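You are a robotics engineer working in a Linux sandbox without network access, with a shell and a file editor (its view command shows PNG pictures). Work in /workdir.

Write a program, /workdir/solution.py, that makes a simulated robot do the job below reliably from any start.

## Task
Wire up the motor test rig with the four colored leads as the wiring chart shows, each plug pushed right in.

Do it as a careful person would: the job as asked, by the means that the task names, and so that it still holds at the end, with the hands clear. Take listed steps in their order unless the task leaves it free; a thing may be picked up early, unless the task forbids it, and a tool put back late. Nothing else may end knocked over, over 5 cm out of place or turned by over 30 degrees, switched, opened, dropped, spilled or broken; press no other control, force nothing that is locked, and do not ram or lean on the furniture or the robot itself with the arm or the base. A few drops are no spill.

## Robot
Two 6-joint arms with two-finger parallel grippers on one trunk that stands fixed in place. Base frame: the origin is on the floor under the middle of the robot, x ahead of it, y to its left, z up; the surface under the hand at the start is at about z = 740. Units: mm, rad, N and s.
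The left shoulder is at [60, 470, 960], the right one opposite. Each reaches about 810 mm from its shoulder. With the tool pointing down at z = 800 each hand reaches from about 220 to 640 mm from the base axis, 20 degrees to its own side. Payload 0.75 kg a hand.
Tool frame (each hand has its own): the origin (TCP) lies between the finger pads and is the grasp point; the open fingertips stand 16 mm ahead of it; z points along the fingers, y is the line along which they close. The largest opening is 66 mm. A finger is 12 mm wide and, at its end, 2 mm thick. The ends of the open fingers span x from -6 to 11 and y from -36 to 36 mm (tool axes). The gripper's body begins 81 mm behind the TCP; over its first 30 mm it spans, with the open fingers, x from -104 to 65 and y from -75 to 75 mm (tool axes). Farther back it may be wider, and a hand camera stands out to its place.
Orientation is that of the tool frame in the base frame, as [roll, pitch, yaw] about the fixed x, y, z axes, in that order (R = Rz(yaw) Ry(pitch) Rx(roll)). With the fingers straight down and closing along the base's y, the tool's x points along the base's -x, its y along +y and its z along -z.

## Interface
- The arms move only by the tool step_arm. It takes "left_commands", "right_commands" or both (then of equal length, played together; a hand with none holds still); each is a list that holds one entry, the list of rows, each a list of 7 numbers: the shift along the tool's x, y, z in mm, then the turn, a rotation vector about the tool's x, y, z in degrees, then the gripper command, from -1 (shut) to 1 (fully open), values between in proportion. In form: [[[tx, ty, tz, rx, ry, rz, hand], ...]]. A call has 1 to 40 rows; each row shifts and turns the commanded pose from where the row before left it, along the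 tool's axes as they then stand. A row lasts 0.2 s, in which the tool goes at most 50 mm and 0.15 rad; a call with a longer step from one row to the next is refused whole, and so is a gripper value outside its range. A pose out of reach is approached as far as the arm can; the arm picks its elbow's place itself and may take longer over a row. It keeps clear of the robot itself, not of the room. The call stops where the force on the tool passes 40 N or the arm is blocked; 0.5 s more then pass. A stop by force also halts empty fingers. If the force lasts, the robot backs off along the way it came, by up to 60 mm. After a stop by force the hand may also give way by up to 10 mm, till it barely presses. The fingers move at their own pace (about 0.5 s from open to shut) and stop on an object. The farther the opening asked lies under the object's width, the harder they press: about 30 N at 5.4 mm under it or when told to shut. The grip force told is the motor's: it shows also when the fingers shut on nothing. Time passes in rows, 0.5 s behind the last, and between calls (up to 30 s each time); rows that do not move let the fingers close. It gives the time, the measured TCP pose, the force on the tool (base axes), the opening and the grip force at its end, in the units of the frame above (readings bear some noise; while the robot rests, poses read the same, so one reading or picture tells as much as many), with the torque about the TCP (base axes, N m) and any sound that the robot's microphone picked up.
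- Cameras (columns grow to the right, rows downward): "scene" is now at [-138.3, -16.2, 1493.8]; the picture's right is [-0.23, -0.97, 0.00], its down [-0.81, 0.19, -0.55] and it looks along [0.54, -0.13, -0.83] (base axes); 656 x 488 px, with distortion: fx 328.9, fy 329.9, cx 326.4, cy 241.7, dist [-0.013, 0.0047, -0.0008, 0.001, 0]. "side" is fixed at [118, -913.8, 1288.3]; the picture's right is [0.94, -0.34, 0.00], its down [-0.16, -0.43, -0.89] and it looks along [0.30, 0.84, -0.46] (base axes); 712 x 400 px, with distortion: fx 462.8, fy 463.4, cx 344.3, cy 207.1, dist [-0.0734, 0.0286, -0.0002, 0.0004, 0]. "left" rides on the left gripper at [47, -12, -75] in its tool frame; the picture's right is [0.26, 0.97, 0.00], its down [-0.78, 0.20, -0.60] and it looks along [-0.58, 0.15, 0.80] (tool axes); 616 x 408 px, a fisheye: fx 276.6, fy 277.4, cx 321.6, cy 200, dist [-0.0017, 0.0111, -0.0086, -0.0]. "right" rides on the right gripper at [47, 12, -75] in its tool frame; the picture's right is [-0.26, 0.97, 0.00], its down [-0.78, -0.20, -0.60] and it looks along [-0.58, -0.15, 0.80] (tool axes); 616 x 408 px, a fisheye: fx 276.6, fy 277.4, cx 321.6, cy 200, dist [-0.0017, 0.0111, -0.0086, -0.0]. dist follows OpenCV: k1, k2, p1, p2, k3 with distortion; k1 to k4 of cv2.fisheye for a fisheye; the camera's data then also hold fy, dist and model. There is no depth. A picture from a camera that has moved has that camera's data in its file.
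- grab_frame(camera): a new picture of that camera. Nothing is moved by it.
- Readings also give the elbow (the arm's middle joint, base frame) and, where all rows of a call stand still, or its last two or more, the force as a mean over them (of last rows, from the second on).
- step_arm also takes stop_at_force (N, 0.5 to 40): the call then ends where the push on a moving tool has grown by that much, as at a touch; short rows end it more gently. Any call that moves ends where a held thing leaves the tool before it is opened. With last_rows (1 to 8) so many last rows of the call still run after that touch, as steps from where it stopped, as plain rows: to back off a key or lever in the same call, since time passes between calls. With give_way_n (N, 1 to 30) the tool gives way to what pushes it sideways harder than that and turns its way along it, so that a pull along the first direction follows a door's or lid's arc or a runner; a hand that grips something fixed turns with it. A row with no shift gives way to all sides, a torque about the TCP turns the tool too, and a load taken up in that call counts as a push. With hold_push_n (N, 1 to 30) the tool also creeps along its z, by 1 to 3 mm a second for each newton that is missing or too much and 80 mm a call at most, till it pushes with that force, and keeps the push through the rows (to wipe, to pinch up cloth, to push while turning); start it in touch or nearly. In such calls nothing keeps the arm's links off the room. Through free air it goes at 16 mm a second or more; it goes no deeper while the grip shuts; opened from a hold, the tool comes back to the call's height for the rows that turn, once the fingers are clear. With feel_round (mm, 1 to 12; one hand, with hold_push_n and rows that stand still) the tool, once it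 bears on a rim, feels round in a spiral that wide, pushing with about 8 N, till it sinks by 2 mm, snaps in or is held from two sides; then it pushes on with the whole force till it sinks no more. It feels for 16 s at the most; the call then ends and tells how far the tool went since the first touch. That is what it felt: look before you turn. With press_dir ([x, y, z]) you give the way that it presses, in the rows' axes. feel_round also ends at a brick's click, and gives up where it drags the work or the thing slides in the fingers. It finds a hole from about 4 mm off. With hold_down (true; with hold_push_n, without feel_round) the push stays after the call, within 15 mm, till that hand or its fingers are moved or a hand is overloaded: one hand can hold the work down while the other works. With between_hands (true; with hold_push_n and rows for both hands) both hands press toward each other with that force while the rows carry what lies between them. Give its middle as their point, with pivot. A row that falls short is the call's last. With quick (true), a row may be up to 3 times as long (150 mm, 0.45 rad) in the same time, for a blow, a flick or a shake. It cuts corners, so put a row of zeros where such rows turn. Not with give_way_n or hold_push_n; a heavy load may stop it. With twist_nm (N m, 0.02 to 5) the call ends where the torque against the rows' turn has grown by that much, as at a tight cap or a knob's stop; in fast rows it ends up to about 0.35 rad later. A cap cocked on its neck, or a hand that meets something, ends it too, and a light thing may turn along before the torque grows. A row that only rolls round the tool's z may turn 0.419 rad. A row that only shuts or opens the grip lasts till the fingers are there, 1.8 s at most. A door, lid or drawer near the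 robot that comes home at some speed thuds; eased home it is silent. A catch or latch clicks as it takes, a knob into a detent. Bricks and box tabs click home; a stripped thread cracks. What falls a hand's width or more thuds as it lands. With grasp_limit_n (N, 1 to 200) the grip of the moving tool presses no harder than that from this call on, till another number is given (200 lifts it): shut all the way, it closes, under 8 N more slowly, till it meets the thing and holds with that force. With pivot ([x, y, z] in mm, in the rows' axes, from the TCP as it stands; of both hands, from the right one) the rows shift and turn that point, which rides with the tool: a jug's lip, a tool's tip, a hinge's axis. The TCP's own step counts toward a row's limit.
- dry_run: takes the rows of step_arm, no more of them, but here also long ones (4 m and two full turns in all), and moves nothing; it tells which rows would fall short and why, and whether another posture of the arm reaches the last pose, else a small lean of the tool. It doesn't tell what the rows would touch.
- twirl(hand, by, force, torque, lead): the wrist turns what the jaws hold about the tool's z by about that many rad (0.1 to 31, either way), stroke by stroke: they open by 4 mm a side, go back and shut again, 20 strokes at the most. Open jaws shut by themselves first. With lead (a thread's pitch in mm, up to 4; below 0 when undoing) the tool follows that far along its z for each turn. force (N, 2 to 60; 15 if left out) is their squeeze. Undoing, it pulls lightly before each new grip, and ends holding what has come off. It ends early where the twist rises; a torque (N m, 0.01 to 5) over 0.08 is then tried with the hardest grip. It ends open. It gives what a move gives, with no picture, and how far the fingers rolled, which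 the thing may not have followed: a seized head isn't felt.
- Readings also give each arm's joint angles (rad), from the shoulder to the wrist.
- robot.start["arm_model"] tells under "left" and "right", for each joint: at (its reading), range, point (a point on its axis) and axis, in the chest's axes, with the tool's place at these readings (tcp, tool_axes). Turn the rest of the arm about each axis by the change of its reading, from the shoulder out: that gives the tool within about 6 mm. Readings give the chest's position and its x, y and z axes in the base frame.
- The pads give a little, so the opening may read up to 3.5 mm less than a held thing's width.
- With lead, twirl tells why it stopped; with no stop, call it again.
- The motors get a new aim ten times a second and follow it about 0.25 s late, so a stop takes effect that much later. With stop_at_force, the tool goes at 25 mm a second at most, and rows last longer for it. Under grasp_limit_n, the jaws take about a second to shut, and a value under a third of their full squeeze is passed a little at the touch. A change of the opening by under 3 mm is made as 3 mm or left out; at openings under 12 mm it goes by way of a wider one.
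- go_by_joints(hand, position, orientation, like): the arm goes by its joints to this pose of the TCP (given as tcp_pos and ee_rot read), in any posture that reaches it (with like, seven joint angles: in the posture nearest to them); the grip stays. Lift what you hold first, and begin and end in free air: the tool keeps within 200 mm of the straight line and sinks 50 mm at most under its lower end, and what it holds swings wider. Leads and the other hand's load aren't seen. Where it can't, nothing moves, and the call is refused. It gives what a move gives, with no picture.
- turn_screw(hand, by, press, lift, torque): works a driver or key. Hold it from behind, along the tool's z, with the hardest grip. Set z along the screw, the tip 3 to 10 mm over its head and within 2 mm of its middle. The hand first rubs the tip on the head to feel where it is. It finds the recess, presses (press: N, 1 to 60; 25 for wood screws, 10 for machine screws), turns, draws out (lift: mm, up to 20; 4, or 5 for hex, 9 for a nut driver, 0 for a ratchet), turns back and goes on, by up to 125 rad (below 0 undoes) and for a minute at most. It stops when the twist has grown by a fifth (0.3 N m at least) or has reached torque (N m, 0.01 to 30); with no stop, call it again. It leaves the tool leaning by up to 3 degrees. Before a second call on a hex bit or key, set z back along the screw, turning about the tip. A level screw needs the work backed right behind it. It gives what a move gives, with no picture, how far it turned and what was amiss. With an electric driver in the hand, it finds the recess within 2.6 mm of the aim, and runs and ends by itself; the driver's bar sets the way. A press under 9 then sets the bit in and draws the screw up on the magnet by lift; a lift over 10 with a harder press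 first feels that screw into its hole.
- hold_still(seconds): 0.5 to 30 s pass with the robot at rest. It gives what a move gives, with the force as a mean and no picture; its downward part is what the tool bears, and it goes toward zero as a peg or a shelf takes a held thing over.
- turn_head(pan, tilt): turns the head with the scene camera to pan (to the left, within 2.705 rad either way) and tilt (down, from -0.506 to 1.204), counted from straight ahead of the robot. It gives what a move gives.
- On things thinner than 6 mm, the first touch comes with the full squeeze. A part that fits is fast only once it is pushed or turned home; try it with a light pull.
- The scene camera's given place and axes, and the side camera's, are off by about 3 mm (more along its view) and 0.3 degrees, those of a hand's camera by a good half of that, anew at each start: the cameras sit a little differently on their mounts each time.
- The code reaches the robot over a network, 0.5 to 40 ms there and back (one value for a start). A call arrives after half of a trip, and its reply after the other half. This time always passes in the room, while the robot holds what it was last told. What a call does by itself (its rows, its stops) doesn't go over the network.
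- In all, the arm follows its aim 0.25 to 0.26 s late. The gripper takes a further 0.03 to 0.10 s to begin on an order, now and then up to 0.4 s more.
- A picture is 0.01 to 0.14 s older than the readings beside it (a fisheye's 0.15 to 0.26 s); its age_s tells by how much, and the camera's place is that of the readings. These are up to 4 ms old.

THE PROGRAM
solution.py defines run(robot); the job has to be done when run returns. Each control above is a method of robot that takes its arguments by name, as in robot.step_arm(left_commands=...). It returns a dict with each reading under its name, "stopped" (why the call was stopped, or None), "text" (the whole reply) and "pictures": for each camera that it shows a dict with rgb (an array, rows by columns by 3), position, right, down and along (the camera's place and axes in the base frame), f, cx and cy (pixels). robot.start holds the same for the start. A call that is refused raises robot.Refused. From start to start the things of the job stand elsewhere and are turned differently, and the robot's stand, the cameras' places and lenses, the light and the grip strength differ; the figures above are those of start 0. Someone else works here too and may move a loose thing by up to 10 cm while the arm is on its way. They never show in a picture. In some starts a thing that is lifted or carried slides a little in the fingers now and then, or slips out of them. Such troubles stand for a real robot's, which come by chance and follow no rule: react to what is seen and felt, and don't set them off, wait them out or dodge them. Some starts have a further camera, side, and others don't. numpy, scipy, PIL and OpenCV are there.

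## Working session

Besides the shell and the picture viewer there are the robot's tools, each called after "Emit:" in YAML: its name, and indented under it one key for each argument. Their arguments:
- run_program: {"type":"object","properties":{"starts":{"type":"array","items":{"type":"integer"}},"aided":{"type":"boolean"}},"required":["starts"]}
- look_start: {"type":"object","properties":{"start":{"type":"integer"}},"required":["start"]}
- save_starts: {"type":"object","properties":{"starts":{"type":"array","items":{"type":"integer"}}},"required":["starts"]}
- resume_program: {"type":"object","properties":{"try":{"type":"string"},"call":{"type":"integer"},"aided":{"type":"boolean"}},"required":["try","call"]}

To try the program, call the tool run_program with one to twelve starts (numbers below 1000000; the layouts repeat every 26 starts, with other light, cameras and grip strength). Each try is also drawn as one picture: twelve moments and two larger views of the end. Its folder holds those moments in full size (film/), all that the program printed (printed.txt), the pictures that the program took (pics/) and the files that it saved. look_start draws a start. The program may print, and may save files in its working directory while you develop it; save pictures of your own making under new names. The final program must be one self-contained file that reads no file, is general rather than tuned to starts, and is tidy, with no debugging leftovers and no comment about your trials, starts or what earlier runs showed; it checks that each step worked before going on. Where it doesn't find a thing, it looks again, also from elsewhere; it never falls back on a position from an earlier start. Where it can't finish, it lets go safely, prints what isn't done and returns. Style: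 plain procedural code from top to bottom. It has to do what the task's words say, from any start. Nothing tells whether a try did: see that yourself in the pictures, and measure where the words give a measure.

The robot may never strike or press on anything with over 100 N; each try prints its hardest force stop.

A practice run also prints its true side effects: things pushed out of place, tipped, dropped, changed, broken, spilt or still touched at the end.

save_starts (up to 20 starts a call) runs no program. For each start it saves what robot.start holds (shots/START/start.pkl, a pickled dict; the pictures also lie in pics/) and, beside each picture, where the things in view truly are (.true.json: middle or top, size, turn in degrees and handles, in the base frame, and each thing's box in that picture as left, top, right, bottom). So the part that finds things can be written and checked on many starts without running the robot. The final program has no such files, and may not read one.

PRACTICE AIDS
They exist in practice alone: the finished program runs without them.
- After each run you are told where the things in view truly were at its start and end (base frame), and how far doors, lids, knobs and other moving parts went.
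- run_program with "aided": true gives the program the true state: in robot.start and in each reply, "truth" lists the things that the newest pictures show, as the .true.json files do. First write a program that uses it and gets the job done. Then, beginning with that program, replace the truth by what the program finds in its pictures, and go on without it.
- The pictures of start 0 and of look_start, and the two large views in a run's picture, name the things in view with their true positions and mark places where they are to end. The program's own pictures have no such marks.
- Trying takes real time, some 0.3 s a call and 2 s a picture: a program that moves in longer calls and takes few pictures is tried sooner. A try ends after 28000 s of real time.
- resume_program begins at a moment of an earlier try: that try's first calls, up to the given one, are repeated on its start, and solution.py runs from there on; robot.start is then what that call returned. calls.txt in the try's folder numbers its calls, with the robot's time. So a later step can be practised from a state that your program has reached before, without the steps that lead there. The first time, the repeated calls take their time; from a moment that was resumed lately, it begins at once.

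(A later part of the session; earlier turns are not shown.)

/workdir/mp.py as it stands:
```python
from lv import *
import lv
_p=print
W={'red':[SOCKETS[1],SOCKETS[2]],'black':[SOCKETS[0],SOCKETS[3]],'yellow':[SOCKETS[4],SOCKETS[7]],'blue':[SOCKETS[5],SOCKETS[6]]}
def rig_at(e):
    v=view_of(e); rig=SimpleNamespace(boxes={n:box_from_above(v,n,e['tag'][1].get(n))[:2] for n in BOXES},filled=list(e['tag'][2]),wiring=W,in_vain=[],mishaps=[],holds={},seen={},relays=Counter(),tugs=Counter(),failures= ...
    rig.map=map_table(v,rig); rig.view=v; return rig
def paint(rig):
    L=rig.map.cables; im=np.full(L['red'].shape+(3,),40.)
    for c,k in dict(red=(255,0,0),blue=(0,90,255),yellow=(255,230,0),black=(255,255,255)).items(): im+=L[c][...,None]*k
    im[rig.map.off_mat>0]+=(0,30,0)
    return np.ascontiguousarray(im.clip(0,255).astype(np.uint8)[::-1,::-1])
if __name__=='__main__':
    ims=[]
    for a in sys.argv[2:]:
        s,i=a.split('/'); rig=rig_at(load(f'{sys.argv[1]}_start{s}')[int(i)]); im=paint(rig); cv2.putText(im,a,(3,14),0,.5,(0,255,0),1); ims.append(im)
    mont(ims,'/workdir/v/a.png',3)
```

```bash
cd /workdir && cat src/c_see.py
```

```text
# ---------------------------------------------------------------- pictures

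def look(bot, camera):
    """A picture taken at rest, with the camera's pose and the part that no finger hides."""
    note(bot, bot.robot.hold_still(seconds=0.5))
    picture = bot.robot.grab_frame(camera=camera)['pictures'][camera]
    LOG.append(dict(camera=camera, picture=picture, reply={k: v for k, v in bot.reply.items() if k not in ('pictures', 'text')}, tag=TAG[0], mount=bot.arms[camera].camera if camera in HANDS else None))  #D
    return make_view(bot, camera, picture)


def make_view(bot, camera, picture):
    u, _, v = np.linalg.svd(np.array([picture['right'], picture['down'], picture['along']]).T)
    view = dict(picture, R=u @ v, p=np.array(picture['position'], float),
                image=picture['rgb'].astype(np.float32))
    view['clear'] = np.pad(np.ones(np.array(view['image'].shape[:2]) - 6, np.float32), 3)
    if camera in HANDS:
        rows, columns = np.indices(view['clear'].shape)
        view['clear'][np.hypot(columns - view['cx'], rows - view['cy']) > 295] = 0
        view['tool'] = p, R = measured(bot, camera)
        mount = bot.arms[camera].camera
        if mount:
            view['p'], view['R'] = p + R @ mount[0], R @ mount[1]
        for side in (1, -1):
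            hide(view, p + finger_points(bot.reply[camera + '_opening'], side) @ R.T)
    return view


def hide(view, points):
    """Leaves out of the picture what a thing with these corners hides."""
    cv2.fillConvexPoly(view['clear'], cv2.convexHull(np.round(project(view, points)).astype(np.int32)), 0)


def project(view, points):
    x, y, z = np.moveaxis((points - view['p']) @ view['R'], -1, 0)
    k = view['dist']
    if view['model'] == 'fisheye':
        r = np.hypot(x, y) + 1e-9
        angle = np.arctan2(r, z)
        t = np.minimum(angle * angle, 2)
        scale = angle * (1 + t * (k[0] + t * (k[1] + t * (k[2] + t * k[3])))) / r
        u, v = x * scale, y * scale
    else:
        a, b = x / z, y / z
        r = a * a + b * b
        scale = 1 + r * (k[0] + r * (k[1] + r * k[4]))
        u = a * scale + 2 * k[2] * a * b + k[3] * (r + 2 * a * a)
        v = b * scale + k[2] * (r + 2 * b * b) + 2 * k[3] * a * b
    return np.stack([view['f'] * u + view['cx'], view['fy'] * v + view['cy']], -1)


def sample(image, pixels, mode=cv2.INTER_LINEAR):
    pixels = pixels.astype(np.float32)
    return cv2.remap(image, pixels[..., 0], pixels[..., 1], mode, borderMode=cv2.BORDER_REPLICATE)


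# An outline is an array with a row for each point on it: the point, the edge's direction,
# the outward direction and the tint of the inside.

def line(a, b, outward, tint, step=4.0):
    a, b = np.array(a, float), np.array(b, float)
    n = int(np.linalg.norm(b - a) / step) + 1
    return np.hstack([np.linspace(a, b, n), np.tile(np.r_[unit(b - a), outward, tint], (n, 1))])


def ring(middle, radius, tint, n):
    angle = np.arange(n) * 2 * np.pi / n
    outward = np.stack([0 * angle, np.cos(angle), np.sin(angle)], 1)
    return np.hstack([middle + radius * outward, np.cross([1, 0, 0], outward), outward,
                      np.tile(tint, (n, 1))])


def outline_pixels(view, outline, p, R):
    points = outline[:, :3] @ R.T + p
    pixels = project(view, points)
    along = unit(project(view, points + outline[:, 3:6] @ R.T) - pixels)
    normal = np.stack([-along[:, 1], along[:, 0]], 1)
    outward = project(view, points + outline[:, 6:9] @ R.T) - pixels
    return pixels, normal * np.sign(np.sum(normal * outward, 1))[:, None]


def best_shift(view, outline, p, R, shifts, blur, soft, masked=True):
    """The shift with which the outline meets the picture's edges best: score and new place."""
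    if blur not in view:
        image = cv2.GaussianBlur(view['image'], (0, 0), blur)
        view[blur] = [cv2.Sobel(image, -1, dx, 1 - dx, scale=blur / 8) for dx in (1, 0)]
    normal = outline_pixels(view, outline, p, R)[1]
    pixels = project(view, (outline[:, :3] @ R.T + p)[:, None] + shifts)
    a, b = (np.einsum('ijk,ik->ij', sample(slope, pixels), outline[:, 9:]) for slope in view[blur])
    match = -(a * normal[:, :1] + b * normal[:, 1:]) / np.sqrt(a * a + b * b + soft ** 2)
    scores = np.mean(match * sample(view['clear'], pixels) if masked else match, 0)
    return scores.max(), p + shifts[np.argmax(scores)]


def edge_offsets(view, outline, pixels, normal, reach):
    """For each point of the outline, the way to the nearest strong edge and a weight for it."""
    way = np.arange(-reach - 3, reach + 3.01, 0.25)
    strip = sample(view['image'], pixels[:, None] + way[:, None] * normal[:, None], cv2.INTER_CUBIC)
    profile = np.einsum('ijk,ik->ij', strip, outline[:, 9:])
    fall, way = -4 * gaussian_filter1d(profile, 3, axis=1, order=1)[:, 12:-12], way[12:-12]
    rows, last = np.arange(len(fall)), len(way) - 1
    k = np.argmax(fall * np.exp(-0.5 * (way / reach) ** 2), 1)
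    for _ in range(4):
        k = np.clip(k, 1, last - 1)
        k = k + np.argmax([fall[rows, k + d] for d in (-1, 0, 1)], 0) - 1
    found = (k > 0) & (k < last)
    k = np.clip(k, 1, last - 1)
    a, b, c = (fall[rows, k + d] for d in (-1, 0, 1))
    peak = np.clip(0.5 * (a - c) / np.minimum(a - 2 * b + c, -1e-6), -1, 1)
    return way[k] + 0.25 * peak, found * ramp(b, 1, 3)


def fit_outline(view, outline, place, sigma, reaches, masked=True):
    """Moves an outline onto the picture's edges.

    place(x) gives the pose for the free values x, which are expected within sigma of zero.
    Returns the pose and the share of the visible outline that lies on an edge.
    """
    sigma = np.array(sigma, float)
    x = np.zeros(len(sigma))

    def miss(x):
        p, R = place(x)
        return np.sum((project(view, outline[:, :3] @ R.T + p) - goal) * normal, 1)

    for reach in reaches:
        pixels, normal = outline_pixels(view, outline, *place(x))
        offsets, weight = edge_offsets(view, outline, pixels, normal, reach)
        seen = sample(view['clear'], pixels[None])[0] if masked else np.ones(len(pixels))
        goal = pixels + offsets[:, None] * normal
        for _ in range(4):
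            r = miss(x)
            slopes = np.stack([(miss(x + d) - r) * 1e3 for d in np.diag(sigma * 1e-3)], 1)
            w = seen * weight / (1 + (4 * r / reach) ** 2) ** 2
            x -= sigma * np.linalg.solve(slopes.T @ (slopes * w[:, None]) + np.eye(len(x)),
                                         slopes.T @ (w * r) + x / sigma)
    view.setdefault('dbg', []).append(dict(u=pixels, w0=seen * weight, r=miss(x)))  #D
    return (*place(x), np.sum(seen * weight * (np.abs(miss(x)) < 1)) / max(seen.sum(), len(seen) / 3))


def camera_mount(bot, hand, picture):
    """The pose of a hand's camera in the tool's frame, measured on the open fingers."""
    view = make_view(bot, hand, picture)
    tcp, T = view['tool']
    pad = np.array([0, bot.reply[hand + '_opening'] / 2, 0])
    outline = np.vstack([line((a + pad) * side, (b + pad) * side, outward * side, -BRIGHT, 1.2)
                         for a, b, outward in FINGER_EDGES for side in ([1, 1, 1], [1, -1, 1])])
    fits = []
    for depth in (-4, 0, 4):
        shifts = grid(range(-6, 7), range(-6, 7), [depth]) @ view['R'].T
        start = best_shift(view, outline, tcp, T, shifts, 2.0, 6, masked=False)[1]
        fits.append(fit_outline(view, outline, lambda x: (start + T @ x, T), [3, 3, 3], [5, 3, 2, 1.5], masked=False))
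    p, _, share = max(fits, key=lambda fit: fit[2])
    print('mount', hand, (view['p'] - p) @ T, round(share, 2))  #D
    return (view['p'] - (p if share > 0.6 else tcp)) @ T, T.T @ view['R']


# ---------------------------------------------------------------- boxes and sockets

def box_outline(name, with_lid=False):
    box = BOXES[name]
    half, foot, top = box['half'] - 6, box['foot'], box['top']
    parts = [ring((0, y, SOCKET_HEIGHT), radius, tint, 24) for y, radius, tint in box['sockets'].values()]
    parts += [line((0, -half, foot), (0, half, foot), -UP, -np.array([0, 0.6, 0.4])),
              line((0, -half, top), (0, half, top), UP, -BRIGHT)]
    if name == 'supply':   # its display
        parts += [line((0, -10, 76.1), (0, 51, 76.1), -UP, -BRIGHT),
                  line((0, -10, 101.5), (0, 51, 101.5), UP, -BRIGHT),
                  line((0, 54.1, 80), (0, 54.1, 98), (0, 1, 0), -BRIGHT),
                  line((0, -13.7, 80), (0, -13.7, 98), (0, -1, 0), -BRIGHT)]
    if with_lid:
        tint = np.array([0.5, 0, -0.5] if name == 'motor' else [0.4, -0.1, 0.5])
        parts += [line((6, side * box['half'], top), (BOX_DEPTH - 6, side * box['half'], top),
                       (0, side, 0), tint) for side in (1, -1)]
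    return np.vstack(parts)


def box_from_above(view, name, known=None):
    """Finds a box in the head camera's picture, near its known pose or on the whole table."""
    outline = box_outline(name, with_lid=True)
    if known:
        middle, headings = known[0], [heading_of(known[1])]
        shifts = grid(range(-12, 13, 3), range(-12, 13, 3), [0])
    else:
        middle, headings = np.array([520, 0, TABLE]), np.radians(range(-50, 51, 10))
        shifts = grid(range(-180, 181, 4), range(-480, 481, 4), [0])
    found = [(*best_shift(view, outline[::3], middle, rot_z(a), shifts, 1.2, 4), a) for a in headings]
    _, p, heading = max(found, key=lambda f: f[0])
    return fit_outline(view, outline, lambda x: (p + [x[0], x[1], 0], rot_z(heading + x[2])),
                       [10, 10, 0.2], [4, 3, 2, 1.5, 1.5])


def box_from_hand(view, name, p, R, filled):
    """Finds a box's face in a hand camera's picture, near the given pose."""
    outline, middle = box_outline(name), SOCKET_HEIGHT * UP
    for socket in filled:
        if socket[0] == name:   # its plug hides the lower part of the disc
            outline = outline[np.linalg.norm(outline[:, :3] - socket_offset(socket) + 9 * UP, axis=1) > 11]
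    shifts = grid(range(-24, 25, 6), range(-24, 25, 3), range(-24, 25, 3)) @ R.T

    def place(start, x):
        Q = rot(x[3:]) @ start[1]
        return start[0] + (start[1] - Q) @ middle + x[:3], Q

    turned = [place((p, R), np.r_[0, 0, 0, R @ turn]) for turn in grid((-0.07, 0, 0.07), [0], (-0.07, 0, 0.07))]
    starts = [(*best_shift(view, outline[::2], *pose, shifts, 2.0, 2), pose[1]) for pose in turned]
    fits = [fit_outline(view, outline, lambda x: place(start[1:], x), [15, 15, 15, 0.06, 0.06, 0.06],
                        [8, 6, 4, 3, 2, 1.5, 1.5]) for start in sorted(starts, key=lambda start: -start[0])[:4]]
    view['dbg'] = [view['dbg'][np.argmax([fit[2] for fit in fits]) - 4]]  #D
    return max(fits, key=lambda fit: fit[2])


def socket_from_hand(view, socket, p, R, plug, span):
    """Finds a socket beyond a plug, within span of p; the box's edges tell its distance."""
    hide_plug(view, *plug)
    _, radius, tint = BOXES[socket[0]]['sockets'][socket[1]]
    disc = np.vstack([ring(np.zeros(3), radius, 2 * tint, 48), ring(np.zeros(3), 2.2, -BRIGHT, 20)])
    across = np.arange(-span, span + 0.1, 0.5)
    p = best_shift(view, disc, p, R, grid([0], across, across) @ R.T, 1.0, 4, masked=False)[1]
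    top = BOXES[socket[0]]['top'] - SOCKET_HEIGHT
    face = box_outline(socket[0]) - np.r_[socket_offset(socket), np.zeros(9)]
    face = np.vstack([disc, face[np.linalg.norm(face[:, :3], axis=1) > 12],
                      line((0, -12, top), (0, 12, top), UP, -BRIGHT, 1)])
    sight = np.outer(np.arange(-1.5 * span, 1.5 * span + 0.1), unit(p - view['p']))
    p = best_shift(view, face, p, R, sight, 1.5, 3)[1]
    p, R, _ = fit_outline(view, face, lambda x: (p + x[:3], rot(x[3:]) @ R),
                          [4, 4, 4, 0.015, 0.015, 0.015], [5, 4, 3, 2, 1.5, 1.5])
    return fit_outline(view, disc, lambda x: (p + R[:, 1:] @ x, R), [1, 1], [3, 2, 1.5, 1.5])


# ---------------------------------------------------------------- plugs

def top_view(view, xs, ys, height):
    """The picture laid on a level plane: the places, their colours and which of them are seen."""
    places = np.stack(np.meshgrid(xs, ys, [height], indexing='ij'), -1)[:, :, 0]
    pixels = project(view, places)
    colours = sample(view['image'], pixels, cv2.INTER_CUBIC).clip(0, 255)
    return places, colours, sample(view['clear'], pixels) > 0.5


def colour_maps(colours, seen, step):
    """How much each place looks like each colour of lead, and like the green mat."""
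    green = seen & (colours[..., 1] > 1.04 * colours[..., 0]) & (colours[..., 1] > 0.9 * colours[..., 2])
    green &= colours[..., 1] > 50
    mat = np.median(colours[green], 0) if green.sum() > 50 else np.array([130, 165, 140.0])
    r, g, b = np.moveaxis(np.log((colours + 10) / (mat + 10)), -1, 0).astype(np.float32)
    maps = {'red': ramp(r - np.maximum(g, b), 0.3, 1.0) * ramp(g - b, 0.5, 0.25),
            'yellow': ramp(g - b, 0.15, 0.65) * ramp(r - b, 0.3, 0.7),
            'blue': ramp(b - np.maximum(r, g), 0.15, 0.6) * ramp(b - r, 0.35, 0.8)}
    light = np.maximum(np.maximum(r, g), b)
    disc = cv2.getStructuringElement(cv2.MORPH_ELLIPSE, (int(22 / step) | 1,) * 2)
    dip = cv2.morphologyEx(light, cv2.MORPH_BLACKHAT, disc)
    coloured = np.max(list(maps.values()), 0)
    maps['black'] = ramp(dip, 0.2, 0.7) * ramp(light, -0.3, -0.6) * ramp(coloured, 0.6, 0.2)
    maps['mat'] = (np.hypot(r - g, b - g) < 0.1) & (light > -0.7)
    return {name: (m * seen).astype(np.float32) for name, m in maps.items()}


def cable_maps(colours, seen, step):
    """Like colour_maps, but for things as thin as a cable: they are told from what surrounds them."""
    colours = np.where(seen[..., None], colours, np.median(colours[seen], 0) if seen.any() else 0)
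    around = cv2.medianBlur(colours.astype(np.uint8), int(36 / step) | 1)
    change = (colours - around) / (around + 10.0)
    shades = np.array(list(SHADE.values()))
    alike = unit(cv2.GaussianBlur(change, (0, 0), 1.5)) @ unit(shades).T
    strength = ramp(change @ shades.T / np.sum(shades ** 2, 1), 0.35, 0.75) * ramp(alike, 0.7, 0.85)
    strength *= alike == alike.max(-1, keepdims=True)
    return dict(zip(SHADE, np.moveaxis(strength, -1, 0).astype(np.float32)))


def shape_kernel(shape, heading, step):
    x, y = np.meshgrid(*[np.arange(-int(44 / step), int(44 / step) + 1) * step] * 2, indexing='ij')
    along = x * np.cos(heading) + y * np.sin(heading)
    aside = np.abs(y * np.cos(heading) - x * np.sin(heading))
    kernel = 0
    for weight, back, front, near, far in shape:
        patch = (ramp(np.minimum(along - back, front - along), -step / 2, step / 2)
                 * ramp(np.minimum(aside - near, far - aside), -step / 2, step / 2))
        kernel = kernel + weight * patch / patch.sum()
    return kernel.astype(np.float32)


def best_spots(places, likeness, shape, count, penalty):
    """The best places for a shape in a colour map: score, place and heading."""
    step, headings = places[1, 0, 0] - places[0, 0, 0], np.radians(range(-180, 180, 10))
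    scores = np.array([cv2.filter2D(likeness, -1, shape_kernel(shape, a, step), borderType=cv2.BORDER_CONSTANT)
                       for a in headings])
    best, spots = scores.max(0) - penalty, []
    for _ in range(count):
        i, j = np.unravel_index(np.argmax(best), best.shape)
        heading = headings[np.argmax(scores[:, i, j])]
        spots.append(SimpleNamespace(score=best[i, j], p=places[i, j], heading=heading, cell=(i, j)))
        local = (places - places[i, j]) @ rot_z(heading)
        best[(np.abs(local[..., 0] + 8) < 38) & (np.abs(local[..., 1]) < 10)] = -9
    return spots


def spots_near(view, colour, shape, expected, span, count):
    """The best places for a shape around the expected one, with the line of sight and the cable behind and ahead."""
    near, steps = expected.p, np.arange(-span - 55, span + 55, 1.0)
    places, colours, seen = top_view(view, near[0] + steps, near[1] + steps, near[2])
    likeness = colour_maps(colours, seen, 1.0)[colour]
    spots = best_spots(places, likeness, shape, count, 0.3 * np.linalg.norm(places - near, axis=-1) / span)
    for spot in spots:
        spot.sight = (spot.p - view['p']) / (spot.p - view['p'])[2]
        angles = spot.heading + np.linspace(-0.35, 0.35, 29)
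        fan = np.multiply.outer(range(37, 54, 4), np.stack([np.sin(angles), np.cos(angles)], 1))
        spot.tails = [sample(likeness, spot.cell[::-1] + side * fan).max(1).mean() for side in (-1, 1)]
    return spots


def cable_on_table(view, colour, expected, span):
    """Finds the stretch of cable of this colour that best suits the expected one; None if there is none."""
    spots = spots_near(view, colour, CABLE_SHAPE, expected, span, 2)
    for spot in spots:
        spot.heading = expected.heading + wrap(2 * (spot.heading - expected.heading)) / 2
    print('   cable', colour, ['%s %.0f s%.2f' % (f.p, np.degrees(f.heading), f.score) for f in spots])  #D
    return next((spot for spot in spots if spot.score > 0.3 and abs(spot.heading - expected.heading) < 0.8), None)


def plug_outline(eye, colour, held=False):
    """A plug's outline without its pin, in its own frame, as seen from an eye above it."""
    tint, axes, rounding = TINT[colour], np.eye(3), 1.4
    core = np.array([PLUG_FRONT, 5.3, 5.3]) - rounding

    def edge(axis, signs, start, end):
        corner = core * signs
        out = unit(np.cross(axes[axis], eye - corner))
        out *= np.sign(out @ signs)
        middle = corner + rounding * out
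        return line(middle + start * axes[axis], middle + end * axes[axis], out, tint, 0.9)

    near = 1 if eye[1] > 0 else -1
    low = -1 if abs(eye[1]) > PLUG_HALF else 1
    parts = [edge(0, (0, -near, 1), 1, 12.5), edge(0, (0, near, 1 if held else low), 1, 12.5),
             edge(1, (1, 0, -1 if eye[0] > PLUG_FRONT else 1), -3.3, 3.3)]
    if eye[0] < -PLUG_FRONT:
        parts += [edge(2, (-1, -near, 0), -1, 3), edge(0, (0, near, low), -13, -10)]
    if held:
        parts += [parts[2], edge(1, (-1, 0, -1), 2.5 * near, 3.9 * near)] * 2
    aside, ahead = unit(np.cross(axes[0], eye)), axes[0]
    for out in (aside, -aside):
        parts.append(line(-20 * ahead + 3.3 * out, -25 * ahead + 2.6 * out, out, tint, 1))
    outline = np.vstack(parts)
    if held and colour != 'black':   # its rear lies in the hand's shadow
        outline[outline[:, 0] < -12, 9:] -= BRIGHT
    return outline


def plug_on_table(view, colour, expected, span):
    """Finds the loose plug of this colour that best suits the expected one; None if there is none."""
    found = []
    for spot in spots_near(view, colour, PLUG_SHAPE, expected, span, 2):
        sight = spot.sight
        for (heading, tail), (roll, pitch) in itertools.product(zip((spot.heading, spot.heading + np.pi), spot.tails), LEANS):
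            if spot.score < 0.45 or tail < max(spot.tails) - 0.45:
                continue
            Q = rot_y(pitch) @ rot([roll, 0, 0])
            outline = plug_outline((view['p'] - spot.p) @ rot_z(heading) @ Q, colour)

            def place(x):
                return spot.p + [x[0], x[1], 0] + x[2] * sight, rot_z(heading + x[3]) @ rot([x[4], x[5], 0]) @ Q

            sigma = [5, 5, span / 5, 0.2, 0.05, 0.03] if pitch == 0 else [5, 5, span / 5, 0.2, 0.15, 0.1]
            p, R, share = fit_outline(view, outline, place, sigma, [6, 4, 3, 2, 2, 1.5])
            unlike = (0.2 * np.linalg.norm(spot.p - expected.p) - 5 * np.cos(heading - expected.heading)) / span
            merit = spot.score + share + 0.7 * tail - unlike - 0.12 * (pitch > 0) - 0.2 * pitch
            if share > 0.4:
                found.append(SimpleNamespace(p=p, heading=heading_of(R), sight=sight, merit=merit, share=share))
                found[-1].roll, found[-1].pitch = roll, -R[2, 0]  #D
    found = sorted(found, key=lambda f: -f.merit)[:3]  #D
    print('   table', colour, ['%s %.0f m%.2f s%.2f r%.1f p%.2f' % (f.p, np.degrees(f.heading), f.merit, f.share, f.roll, f.pitch) for f in found])  #D
    return max(found, key=lambda plug: plug.merit, default=None)


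def hide_plug(view, p, R, margin=0.0):
    for xs, half in (((-PLUG_FRONT - margin, PLUG_FRONT + margin), PLUG_HALF), ((PLUG_FRONT, PLUG_FRONT + PIN - 1), 1.9)):
        hide(view, p + grid(xs, *[(-half - margin, half + margin)] * 2) @ R.T)


def cable_in_the_way(looks, colours, tilt):
    """How much cable two views of a plug, each with the plug as seen in it, show where the fingers will close."""
    along, aside, height = grid(range(-16, 5), np.arange(-16, 16, 0.5), range(-2, 40, 3)).T
    space = np.stack([along * (1 + height / 60) - np.tan(tilt) * height, aside, height], 1)
    cable = True
    for view, plug in looks:
        R = rot_z(plug.heading)
        maps = colour_maps(view['image'], cv2.erode(view['clear'], np.ones((7, 7))) > 0, 0.5)
        maps['black'] *= view['image'].max(-1) < 0.23 * np.median(view['image'][..., 1][maps['mat'] > 0])
        hide_plug(view, plug.p, R, 1.2)
        hide(view, plug.p + grid((-34, -15), (-5.5, 5.5), (-5.5, 5.5)) @ R.T)
        foreign = (np.max([maps[colour] for colour in colours], 0) * view['clear'] > 0.8).astype(np.uint8)
        foreign = cv2.morphologyEx(foreign, cv2.MORPH_OPEN, np.ones((4, 4)))
        view['foreign'] = foreign  #D
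        pixels = project(view, plug.p + space @ R.T)
        cable &= sample(foreign, pixels.reshape(-1, 14, 2)).ravel() > 0
    return len(np.unique(pixels[cable] // 3, axis=0))


def plug_in_hand(view, colour, held):
    """The held plug's pose in the tool's frame, and how well it is seen."""
    tcp, T = view['tool']
    last, found = tcp + T @ held[0], []
    for pitch in np.radians(range(-20, 13, 4)):
        R = T @ held[1] @ rot_y(pitch)
        outline = plug_outline((view['p'] - last) @ R, colour, held=True)
        shifts = grid(np.arange(-7, 7.1, 0.5), np.arange(-2, 2.1, 0.5), [0]) @ R.T
        score, p = best_shift(view, outline, last, R, shifts, 1.0, 2, masked=False)
        found.append((score - 0.1 * abs(pitch), p, R, outline))
    _, p, R, outline = max(found, key=lambda f: f[0])
    p, R, share = fit_outline(view, outline, lambda x: (p + R @ x[:3], R @ rot(x[3:])),
                              [2, 2, 1, 0.02, 0.08, 0.015], [6, 4, 3, 2, 2], masked=False)
    return ((p - tcp) @ T, T.T @ R), share


def gap_at_socket(view, colour, p, R):
    """How far a plug stands out of the socket at p, and how well it is seen."""
    seat = p - PLUG_FRONT * R[:, 0]
    found = []
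    for roll in np.radians(range(-30, 31, 15)):
        Q = R @ rot([roll, 0, 0])
        outline = plug_outline((view['p'] - seat) @ Q, colour)
        if colour == 'black':   # its disc is darker still
            outline[outline[:, 0] > 10, 9:] *= -1
        shifts = grid(np.arange(-18, 3, 0.5), [-1, 0, 1], [0]) @ R.T
        found.append((*best_shift(view, outline, seat, Q, shifts, 1.2, 2), Q, outline))
    _, start, Q, outline = max(found, key=lambda f: f[0])
    middle, _, share = fit_outline(view, outline, lambda x: (start + R[:, :2] @ x[:2], Q @ rot([x[2], 0, x[3]])),
                                   [3, 1, 0.1, 0.03], [3, 2, 1.5])
    return (seat - middle) @ R[:, 0], share


# ---------------------------------------------------------------- the chart

def read_chart(view, rig):
    """The two sockets of each colour of lead, or None if the picture doesn't show them."""
    image = view['image']
    behind = project(view, rig.boxes['controller'][0] + [BOX_DEPTH, 0, 130])
    r, g, b = np.moveaxis(np.log(image + 10), -1, 0)
    orange = ((r - b > 0.7) & (r - g > 0.25) & (g - b > 0.15)).astype(np.uint8)
    orange[int(behind[1]):] = 0
    orange = cv2.morphologyEx(cv2.morphologyEx(orange, cv2.MORPH_CLOSE, np.ones((3, 3))),
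                              cv2.MORPH_OPEN, np.ones((5, 5)))
    blocks = [s for s in cv2.connectedComponentsWithStats(orange)[2][1:] if s[2] > 12 and s[3] > 10]
    for left, top, wide, high, _ in sorted(blocks, key=lambda s: abs(s[0] - behind[0])):
        # The wires drop from the terminals, which stand in a row left of the orange block's end.
        first = max(int(left - 3.3 * wide), 0)
        strip = np.log(image[top + int(0.65 * high):top + int(1.7 * high), first:left + wide] + 10)
        r, g, b = np.moveaxis(strip - np.percentile(strip, 70, axis=(0, 1)), -1, 0).astype(np.float32)
        likeness = {'red': r - g - np.abs(g - b), 'blue': b - r, 'yellow': np.minimum(r, g) - b,
                    'black': -np.maximum(np.maximum(r, g), b)}
        ends = []
        for colour, m in likeness.items():
            m = np.minimum(m, cv2.morphologyEx(m, cv2.MORPH_TOPHAT, np.ones((1, int(wide / 5) | 1))))
            upright = cv2.erode(cv2.dilate(m, np.ones((1, 2))), np.ones((int(0.4 * high), 1)), borderValue=0).max(0)
            for _ in range(2):
                column = int(np.argmax(upright))
                ends.append((column, colour, upright[column]))
                upright[max(column - 3, 0):column + 4] = 0
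        ends.sort()
        print('   chart', [(c, n, round(float(s), 2)) for c, n, s in ends])  #D
        wiring = {colour: [s for s, end in zip(SOCKETS, ends) if end[1] == colour] for colour in TINT}
        spacing = np.diff([end[0] for end in ends]) / wide
        in_pairs = np.all(np.abs(spacing[::2] - 0.32) < 0.13) and spacing[3] < min(spacing[1], spacing[5])
        if in_pairs and min(end[2] for end in ends) > 0.12 and all(a[0] != b[0] for a, b in wiring.values()):
            return wiring
    return None
```

```bash
cd /workdir && ls exp && grep -l "resume\|start.pkl" exp/*.py; cat build.py ed.py; ls runs | tail -15
```

```text
a.py
a032.py
common.py
fr.py
keep.py
push.py
stop.py
import sys,re
src=''.join(open('/workdir/src/'+f).read() for f in('a_base.py','b_arm.py','c_see.py','d_job.py'))
if len(sys.argv)>1 and sys.argv[1]=='final':
    src='\n'.join(l for l in src.split('\n') if not l.rstrip().endswith('#D'))
else:
    src=src.replace("import pickle  #D","import pickle, builtins\n_f=[]\ndef print(*a):\n    if not _f: _f.append(open('dbg.txt','w'))\n    builtins.print(*a,file=_f[0],flush=True)\n    if str(a[0]).startswith(('Not','All','The')): builtins.print(*a)")
    if len(sys.argv)>1: src+='\n'+open(sys.argv[1]).read()
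    src+='''
_run=run
def run(robot):
    try: _run(robot)
    finally: pickle.dump((robot.start['arm_model'], LOG), open('log.pkl', 'wb')); pickle.dump(NUDGES, open('nudges.pkl', 'wb'))
'''
open('/workdir/solution.py','w').write(src)
def sub(f,a,b):
    s=open('/workdir/src/'+f).read(); assert s.count(a)==1,(f,a,s.count(a)); open('/workdir/src/'+f,'w').write(s.replace(a,b))
def cut(f,a,b,new):
    s=open('/workdir/src/'+f).read(); i=s.index(a); j=s.index(b,i); open('/workdir/src/'+f,'w').write(s[:i]+new+s[j:])
038_start46
038_start48
039_start37
040_start26
040_start27
040_start29
040_start30
040_start32
040_start33
040_start35
040_start38
040_start41
040_start45
040_start47
040_start49
```

```bash
cd /workdir && grep -h "grip " runs/0{36,37,38,39,40}_*/dbg.txt | awk '{print int($2*2)/2}' | sort -n | uniq -c; grep -n "grip 1[1-5]" runs/0{36,37,38,39,40}_*/dbg.txt | cut -c1-140; cat pt.py
```

```text
     23 0
      2 0.5
      3 1.5
     14 2
     10 2.5
    183 9.5
     85 10
      2 13
      5 13.5
      3 14
runs/040_start30/dbg.txt:251:   grip 13.1 32.5 [1.9 1.2 0.8] [-0.1 -0.8 -0.7]
runs/040_start30/dbg.txt:268:   grip 13.6 33.2 [ 1.7 -1.3  1. ] [-1.2  2.1  2.5]
runs/040_start30/dbg.txt:292:   grip 13.7 33.1 [ 3.  -1.5  1.2] [-1.   1.7  1.8]
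runs/040_start30/dbg.txt:301:   grip 14.0 33.2 [ 2.1 -0.1  2.2] [ 2.7 -2.9 -0.6]
runs/040_start30/dbg.txt:325:   grip 13.8 33.1 [ 1.7 -2.8  2.2] [ 0.5 -1.  -0.5]
runs/040_start33/dbg.txt:217:   grip 14.1 27.3 [1.7 2.  2.4] [ 0.3  0.7 -0.7]
runs/040_start33/dbg.txt:225:   grip 13.9 27.0 [-0.2 -0.3 -0.5] [-5.2 -9.2  1.7]
runs/040_start33/dbg.txt:241:   grip 13.4 26.5 [0.4 0.  0.1] [-0.6  0.2  2.9]
runs/040_start38/dbg.txt:287:   grip 14.0 28.9 [-0.3  0.5 -0.7] [-1.7 -6.5  2.6]
runs/040_start38/dbg.txt:295:   grip 13.8 29.1 [1.5 0.2 0.9] [ 1.2  4.3 -0.6]
"planner smoke test on logged surveys: python pt.py RUN S.."
from mp import *
import time, io, contextlib, multiprocessing as mpr
def one(s):
    run=f'{sys.argv[1]}_start{s}'; L=load(run); model=pickle.load(open(f'runs/{run}/log.pkl','rb'))[0]
    st={'arm_model':model,'chest axes':np.eye(3),'chest position':np.array(L[0]['reply']['chest position'])}
    bot=SimpleNamespace(arms={h:make_arm(st,h) for h in HANDS}); o=[]; last=None
    for i,e in enumerate(L):
        if e['tag'][0]!='survey' or len(e['tag'][2])==8: continue
        t0=time.time()
        with contextlib.redirect_stdout(io.StringIO()):
            rig=rig_at(e); t1=time.time()
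            loose={c:loose_plugs(rig,c) for c in W if free_sockets(rig,c)}; c=choose_lead(rig,loose); plugs=loose[c]
            if any(may_take(rig,c,p) for p in plugs):
                sockets=free_sockets(rig,c)
                way,far=max((np.linalg.norm(q.p-socket_pose(rig,k)[0]),k) for q in plugs for k in sockets); afar=len(sockets)==2 and way>LEAD+35
                m=plan_move(bot,rig,c,plugs,{k:ways_to_plug_in(bot,rig,k) for k in ([far] if afar else sockets)}); kind=''
            else: m=plan_tug(bot,rig,c,plugs); kind='TUG'
        d='NONE' if not m else '%s(%d,%d,%d)'%(m.hand[0]+'b'*m.backward,*m.target.p[:2],np.degrees(m.target.heading))+('>(%d,%d,%d)'%(*m.lay_at.p[:2],np.degrees(m.lay_at.heading)) if m.lay_at else m.socket[1])+'c%.0f'%m.cost
        o.append(f'{i}/{len(rig.filled)}:{c[:3]}{kind} {d} {time.time()-t0:.0f}s')
    return f'{s}: '+' | '.join(o)
with mpr.Pool(2) as P:
    for r in P.imap(one,sys.argv[2:]): print(r,flush=True)grep: runs/039_*/dbg.txt: No such file or directory
grep: runs/039_*/dbg.txt: No such file or directory
```

```bash
cd /workdir && sed -n 243,252p runs/040_start30/dbg.txt | cut -c1-220; sed -n 209,226p runs/040_start33/dbg.txt | cut -c1-220; sed -n 279,304p runs/040_start38/dbg.txt | cut -c1-220; cat exp/common.py | head -60; head -5 runs/040_start30/calls.txt; ls runs/040_start30
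```

```text
   grip 0.0 26.0 [ 5.3 -2.6  5.6] [2.  0.  4.3]
RESULT not taken
== black 898 [(array([288., -66.]), -120, 1.13)]
 plan left [288.  -66.  745.5] -120 tilt 0.55 False ('controller', 'IN-') (array([386. , -72. , 745.5]), -30) 8.1
   table black ['[281.9 -51.1 738.8] -121 m2.45 s0.62']
   table black ['[280. -57. 740.] -121 m2.58 s0.64']
   table black ['[281.6 -59.3 741.1] -121 m2.66 s0.64']
   down [ 0.8 -0.6 -1.3] -4.5 [-1.2  7.8 10.2] 2.7
   grip 13.1 32.5 [1.9 1.2 0.8] [-0.1 -0.8 -0.7]
RESULT not taken
   grip 2.2 26.9 [1.  0.6 0.6] [ 6.2 -8.2 -0.8]
RESULT tug True
== black 765 [(array([374., -60.]), -60, 1.24)]
 plan right [374.  -60.  745.5] -60 tilt 0.35 False ('controller', 'IN-') 0.3 5.8
   table black ['[362.2 -56.3 753.2] -54 m2.74 s0.78']
   table black ['[362.5 -55.2 754. ] -59 m2.66 s0.49']
   table black ['[364.6 -52.5 755.2] -59 m2.74 s0.64']
   down [ 0.1  0.5 -9.3] -9.5 [1.4 2.2 1.9] 1.8
   grip 14.1 27.3 [1.7 2.  2.4] [ 0.3  0.7 -0.7]
RESULT not taken
== black 800 [(array([376., -60.]), -60, 1.22)]
 plan right [376.  -60.  745.5] -60 tilt 0.35 False ('controller', 'IN-') 0.3 5.9
   table black ['[362.3 -54.2 755.4] -61 m2.78 s0.82']
   table black ['[363.2 -50.7 757.7] -62 m2.84 s0.71']
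   table black ['[364.6 -50.2 757.1] -62 m2.85 s0.75']
   down [  0.1  -0.  -10.7] -9.5 [-5.6 -9.9  1.9] 2.0
   grip 13.9 27.0 [-0.2 -0.3 -0.5] [-5.2 -9.2  1.7]
RESULT not taken
RESULT relay
   down [ 0.7 -1.6  2.6] -0.5 [-0.1 -1.8  8.4] 1.7
== black 990 [(array([308.,  42.]), 20, 1.2)]
 plan right [308.   42.  745.5] 20 tilt 0.45 False ('controller', 'IN-') 0 4.3
   table black ['[296.6  43.5 749.4] 28 m2.41 s0.62']
   table black ['[295.3  42.1 749.6] 28 m2.63 s0.59']
   table black ['[294.8  42.  749.2] 28 m2.62 s0.58']
   down [-0.2  0.5 -7.2] -9.5 [-2.8 -6.2  5.5] 1.7
   grip 14.0 28.9 [-0.3  0.5 -0.7] [-1.7 -6.5  2.6]
RESULT not taken
== black 1023 [(array([306.,  44.]), 30, 1.2)]
 plan right [306.   44.  745.5] 30 tilt 0.45 False ('controller', 'IN-') 0 3.9
   table black ['[296.9  43.8 749.8] 28 m2.46 s0.49']
   table black ['[295.   43.2 749.7] 28 m2.62 s0.59']
   table black ['[294.8  43.  749.3] 28 m2.63 s0.56']
   down [-0.2  0.2 -7.5] -9.5 [-2.  -1.1  6.4] 1.9
   grip 13.8 29.1 [1.5 0.2 0.9] [ 1.2  4.3 -0.6]
RESULT not taken
== black 1056 [(array([306.,  44.]), 30, 1.18)]
 plan left [316.  134.  745.5] -150 tilt 0.25 False None (array([410. , 200. , 745.5]), -150) -4.5
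   cable black ['[310.  123.  745.5] -140 s0.84', '[342.  136.  745.5] -170 s0.69']
   cable black ['[309.  125.  745.5] -140 s0.90', '[288.  103.  745.5] -130 s0.42']
   cable black ['[308.  125.  745.5] -140 s0.89', '[340.  138.  745.5] -170 s0.47']
   down [ 0.8 -1.2  3.4] 0.5 [-1.2  3.   9.4] 2.5
   grip 2.0 29.3 [-1.2  0.3 -1.1] [-1.4  1.1  2.6]
RESULT tug True
class Stop(Exception): pass
def rel(bot, colour):
    T = bot.reply.get('truth', []); tcp = np.array(bot.reply[bot.hand + '_tcp_pos'])
    P = [t for t in T if t['name'] == colour + ' plug' and np.linalg.norm(t['centre'] - tcp) < 35]; B = [t for t in T if t['name'] == 'speed controller']
    if not P or not B: return ''
    P, B = P[0], B[0]; Q = rot_z(np.radians(B['yaw'] + 90))
    l = (np.array(P['centre']) - B['centre']) @ Q
    if not hasattr(bot, 'b0'): bot.b0 = np.r_[B['centre'][:2], B['yaw']]
    return 'gap %.0f z%d yaw %d tilt %d box %s' % (-l[0] - 76, P['centre'][2] - 780, P['yaw'] - B['yaw'], P['tilt'] - 90, (np.r_[B['centre'][:2], B['yaw']] - bot.b0).astype(int))
def push_home(bot, hand, R):
    st = bot.state; st['rig'].map = None
    pickle.dump((bot.arms, st, bot.reply['t']), open('state.pkl', 'wb'))
    print('STOP', bot.reply['t'], bot.robot.n)
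    strategy(bot, hand, R, st['colour']); raise Stop
class Count:
    def __init__(s, r): s.r, s.n, s.start, s.Refused = r, 0, r.start, r.Refused
    def __getattr__(s, k):
        def f(**a): s.n += 1; return getattr(s.r, k)(**a)
        return f
def wire_up(bot, rig):
    bot.robot = Count(bot.robot)
    try:
        survey(bot, rig); rig.wiring = {'blue': [('controller', 'OUT B')] * 2}
        for _ in range(3): next_step(bot, rig, 'blue'); survey(bot, rig)
    except Stop: pass
if 'STATE' in globals():
  def run(robot):
    if isinstance(STATE, dict):
        arms, st, t = min(STATE.values(), key=lambda s: np.linalg.norm(s[0][s[1]['hand']].command[0] - robot.start[s[1]['hand'] + '_tcp_pos']) + 10 * abs(s[2] - robot.start['t']))
    bot = SimpleNamespace(robot=robot, reply=robot.start, pan=0.0, arms=arms, log=[], tag=None, snaps=0, hand=st['hand'])
    robot.grab_frame(camera=st['hand'])
    strategy(bot, st['hand'], st['R'], st['colour'])
1 2.5 s step_arm
2 3.9 s step_arm
3 5.0 s turn_head
4 6.0 s hold_still
5 6.0 s grab_frame
calls.txt
dbg.txt
film
film.png
log.pkl
nudges.pkl
pics
printed.txt
solution.py
```

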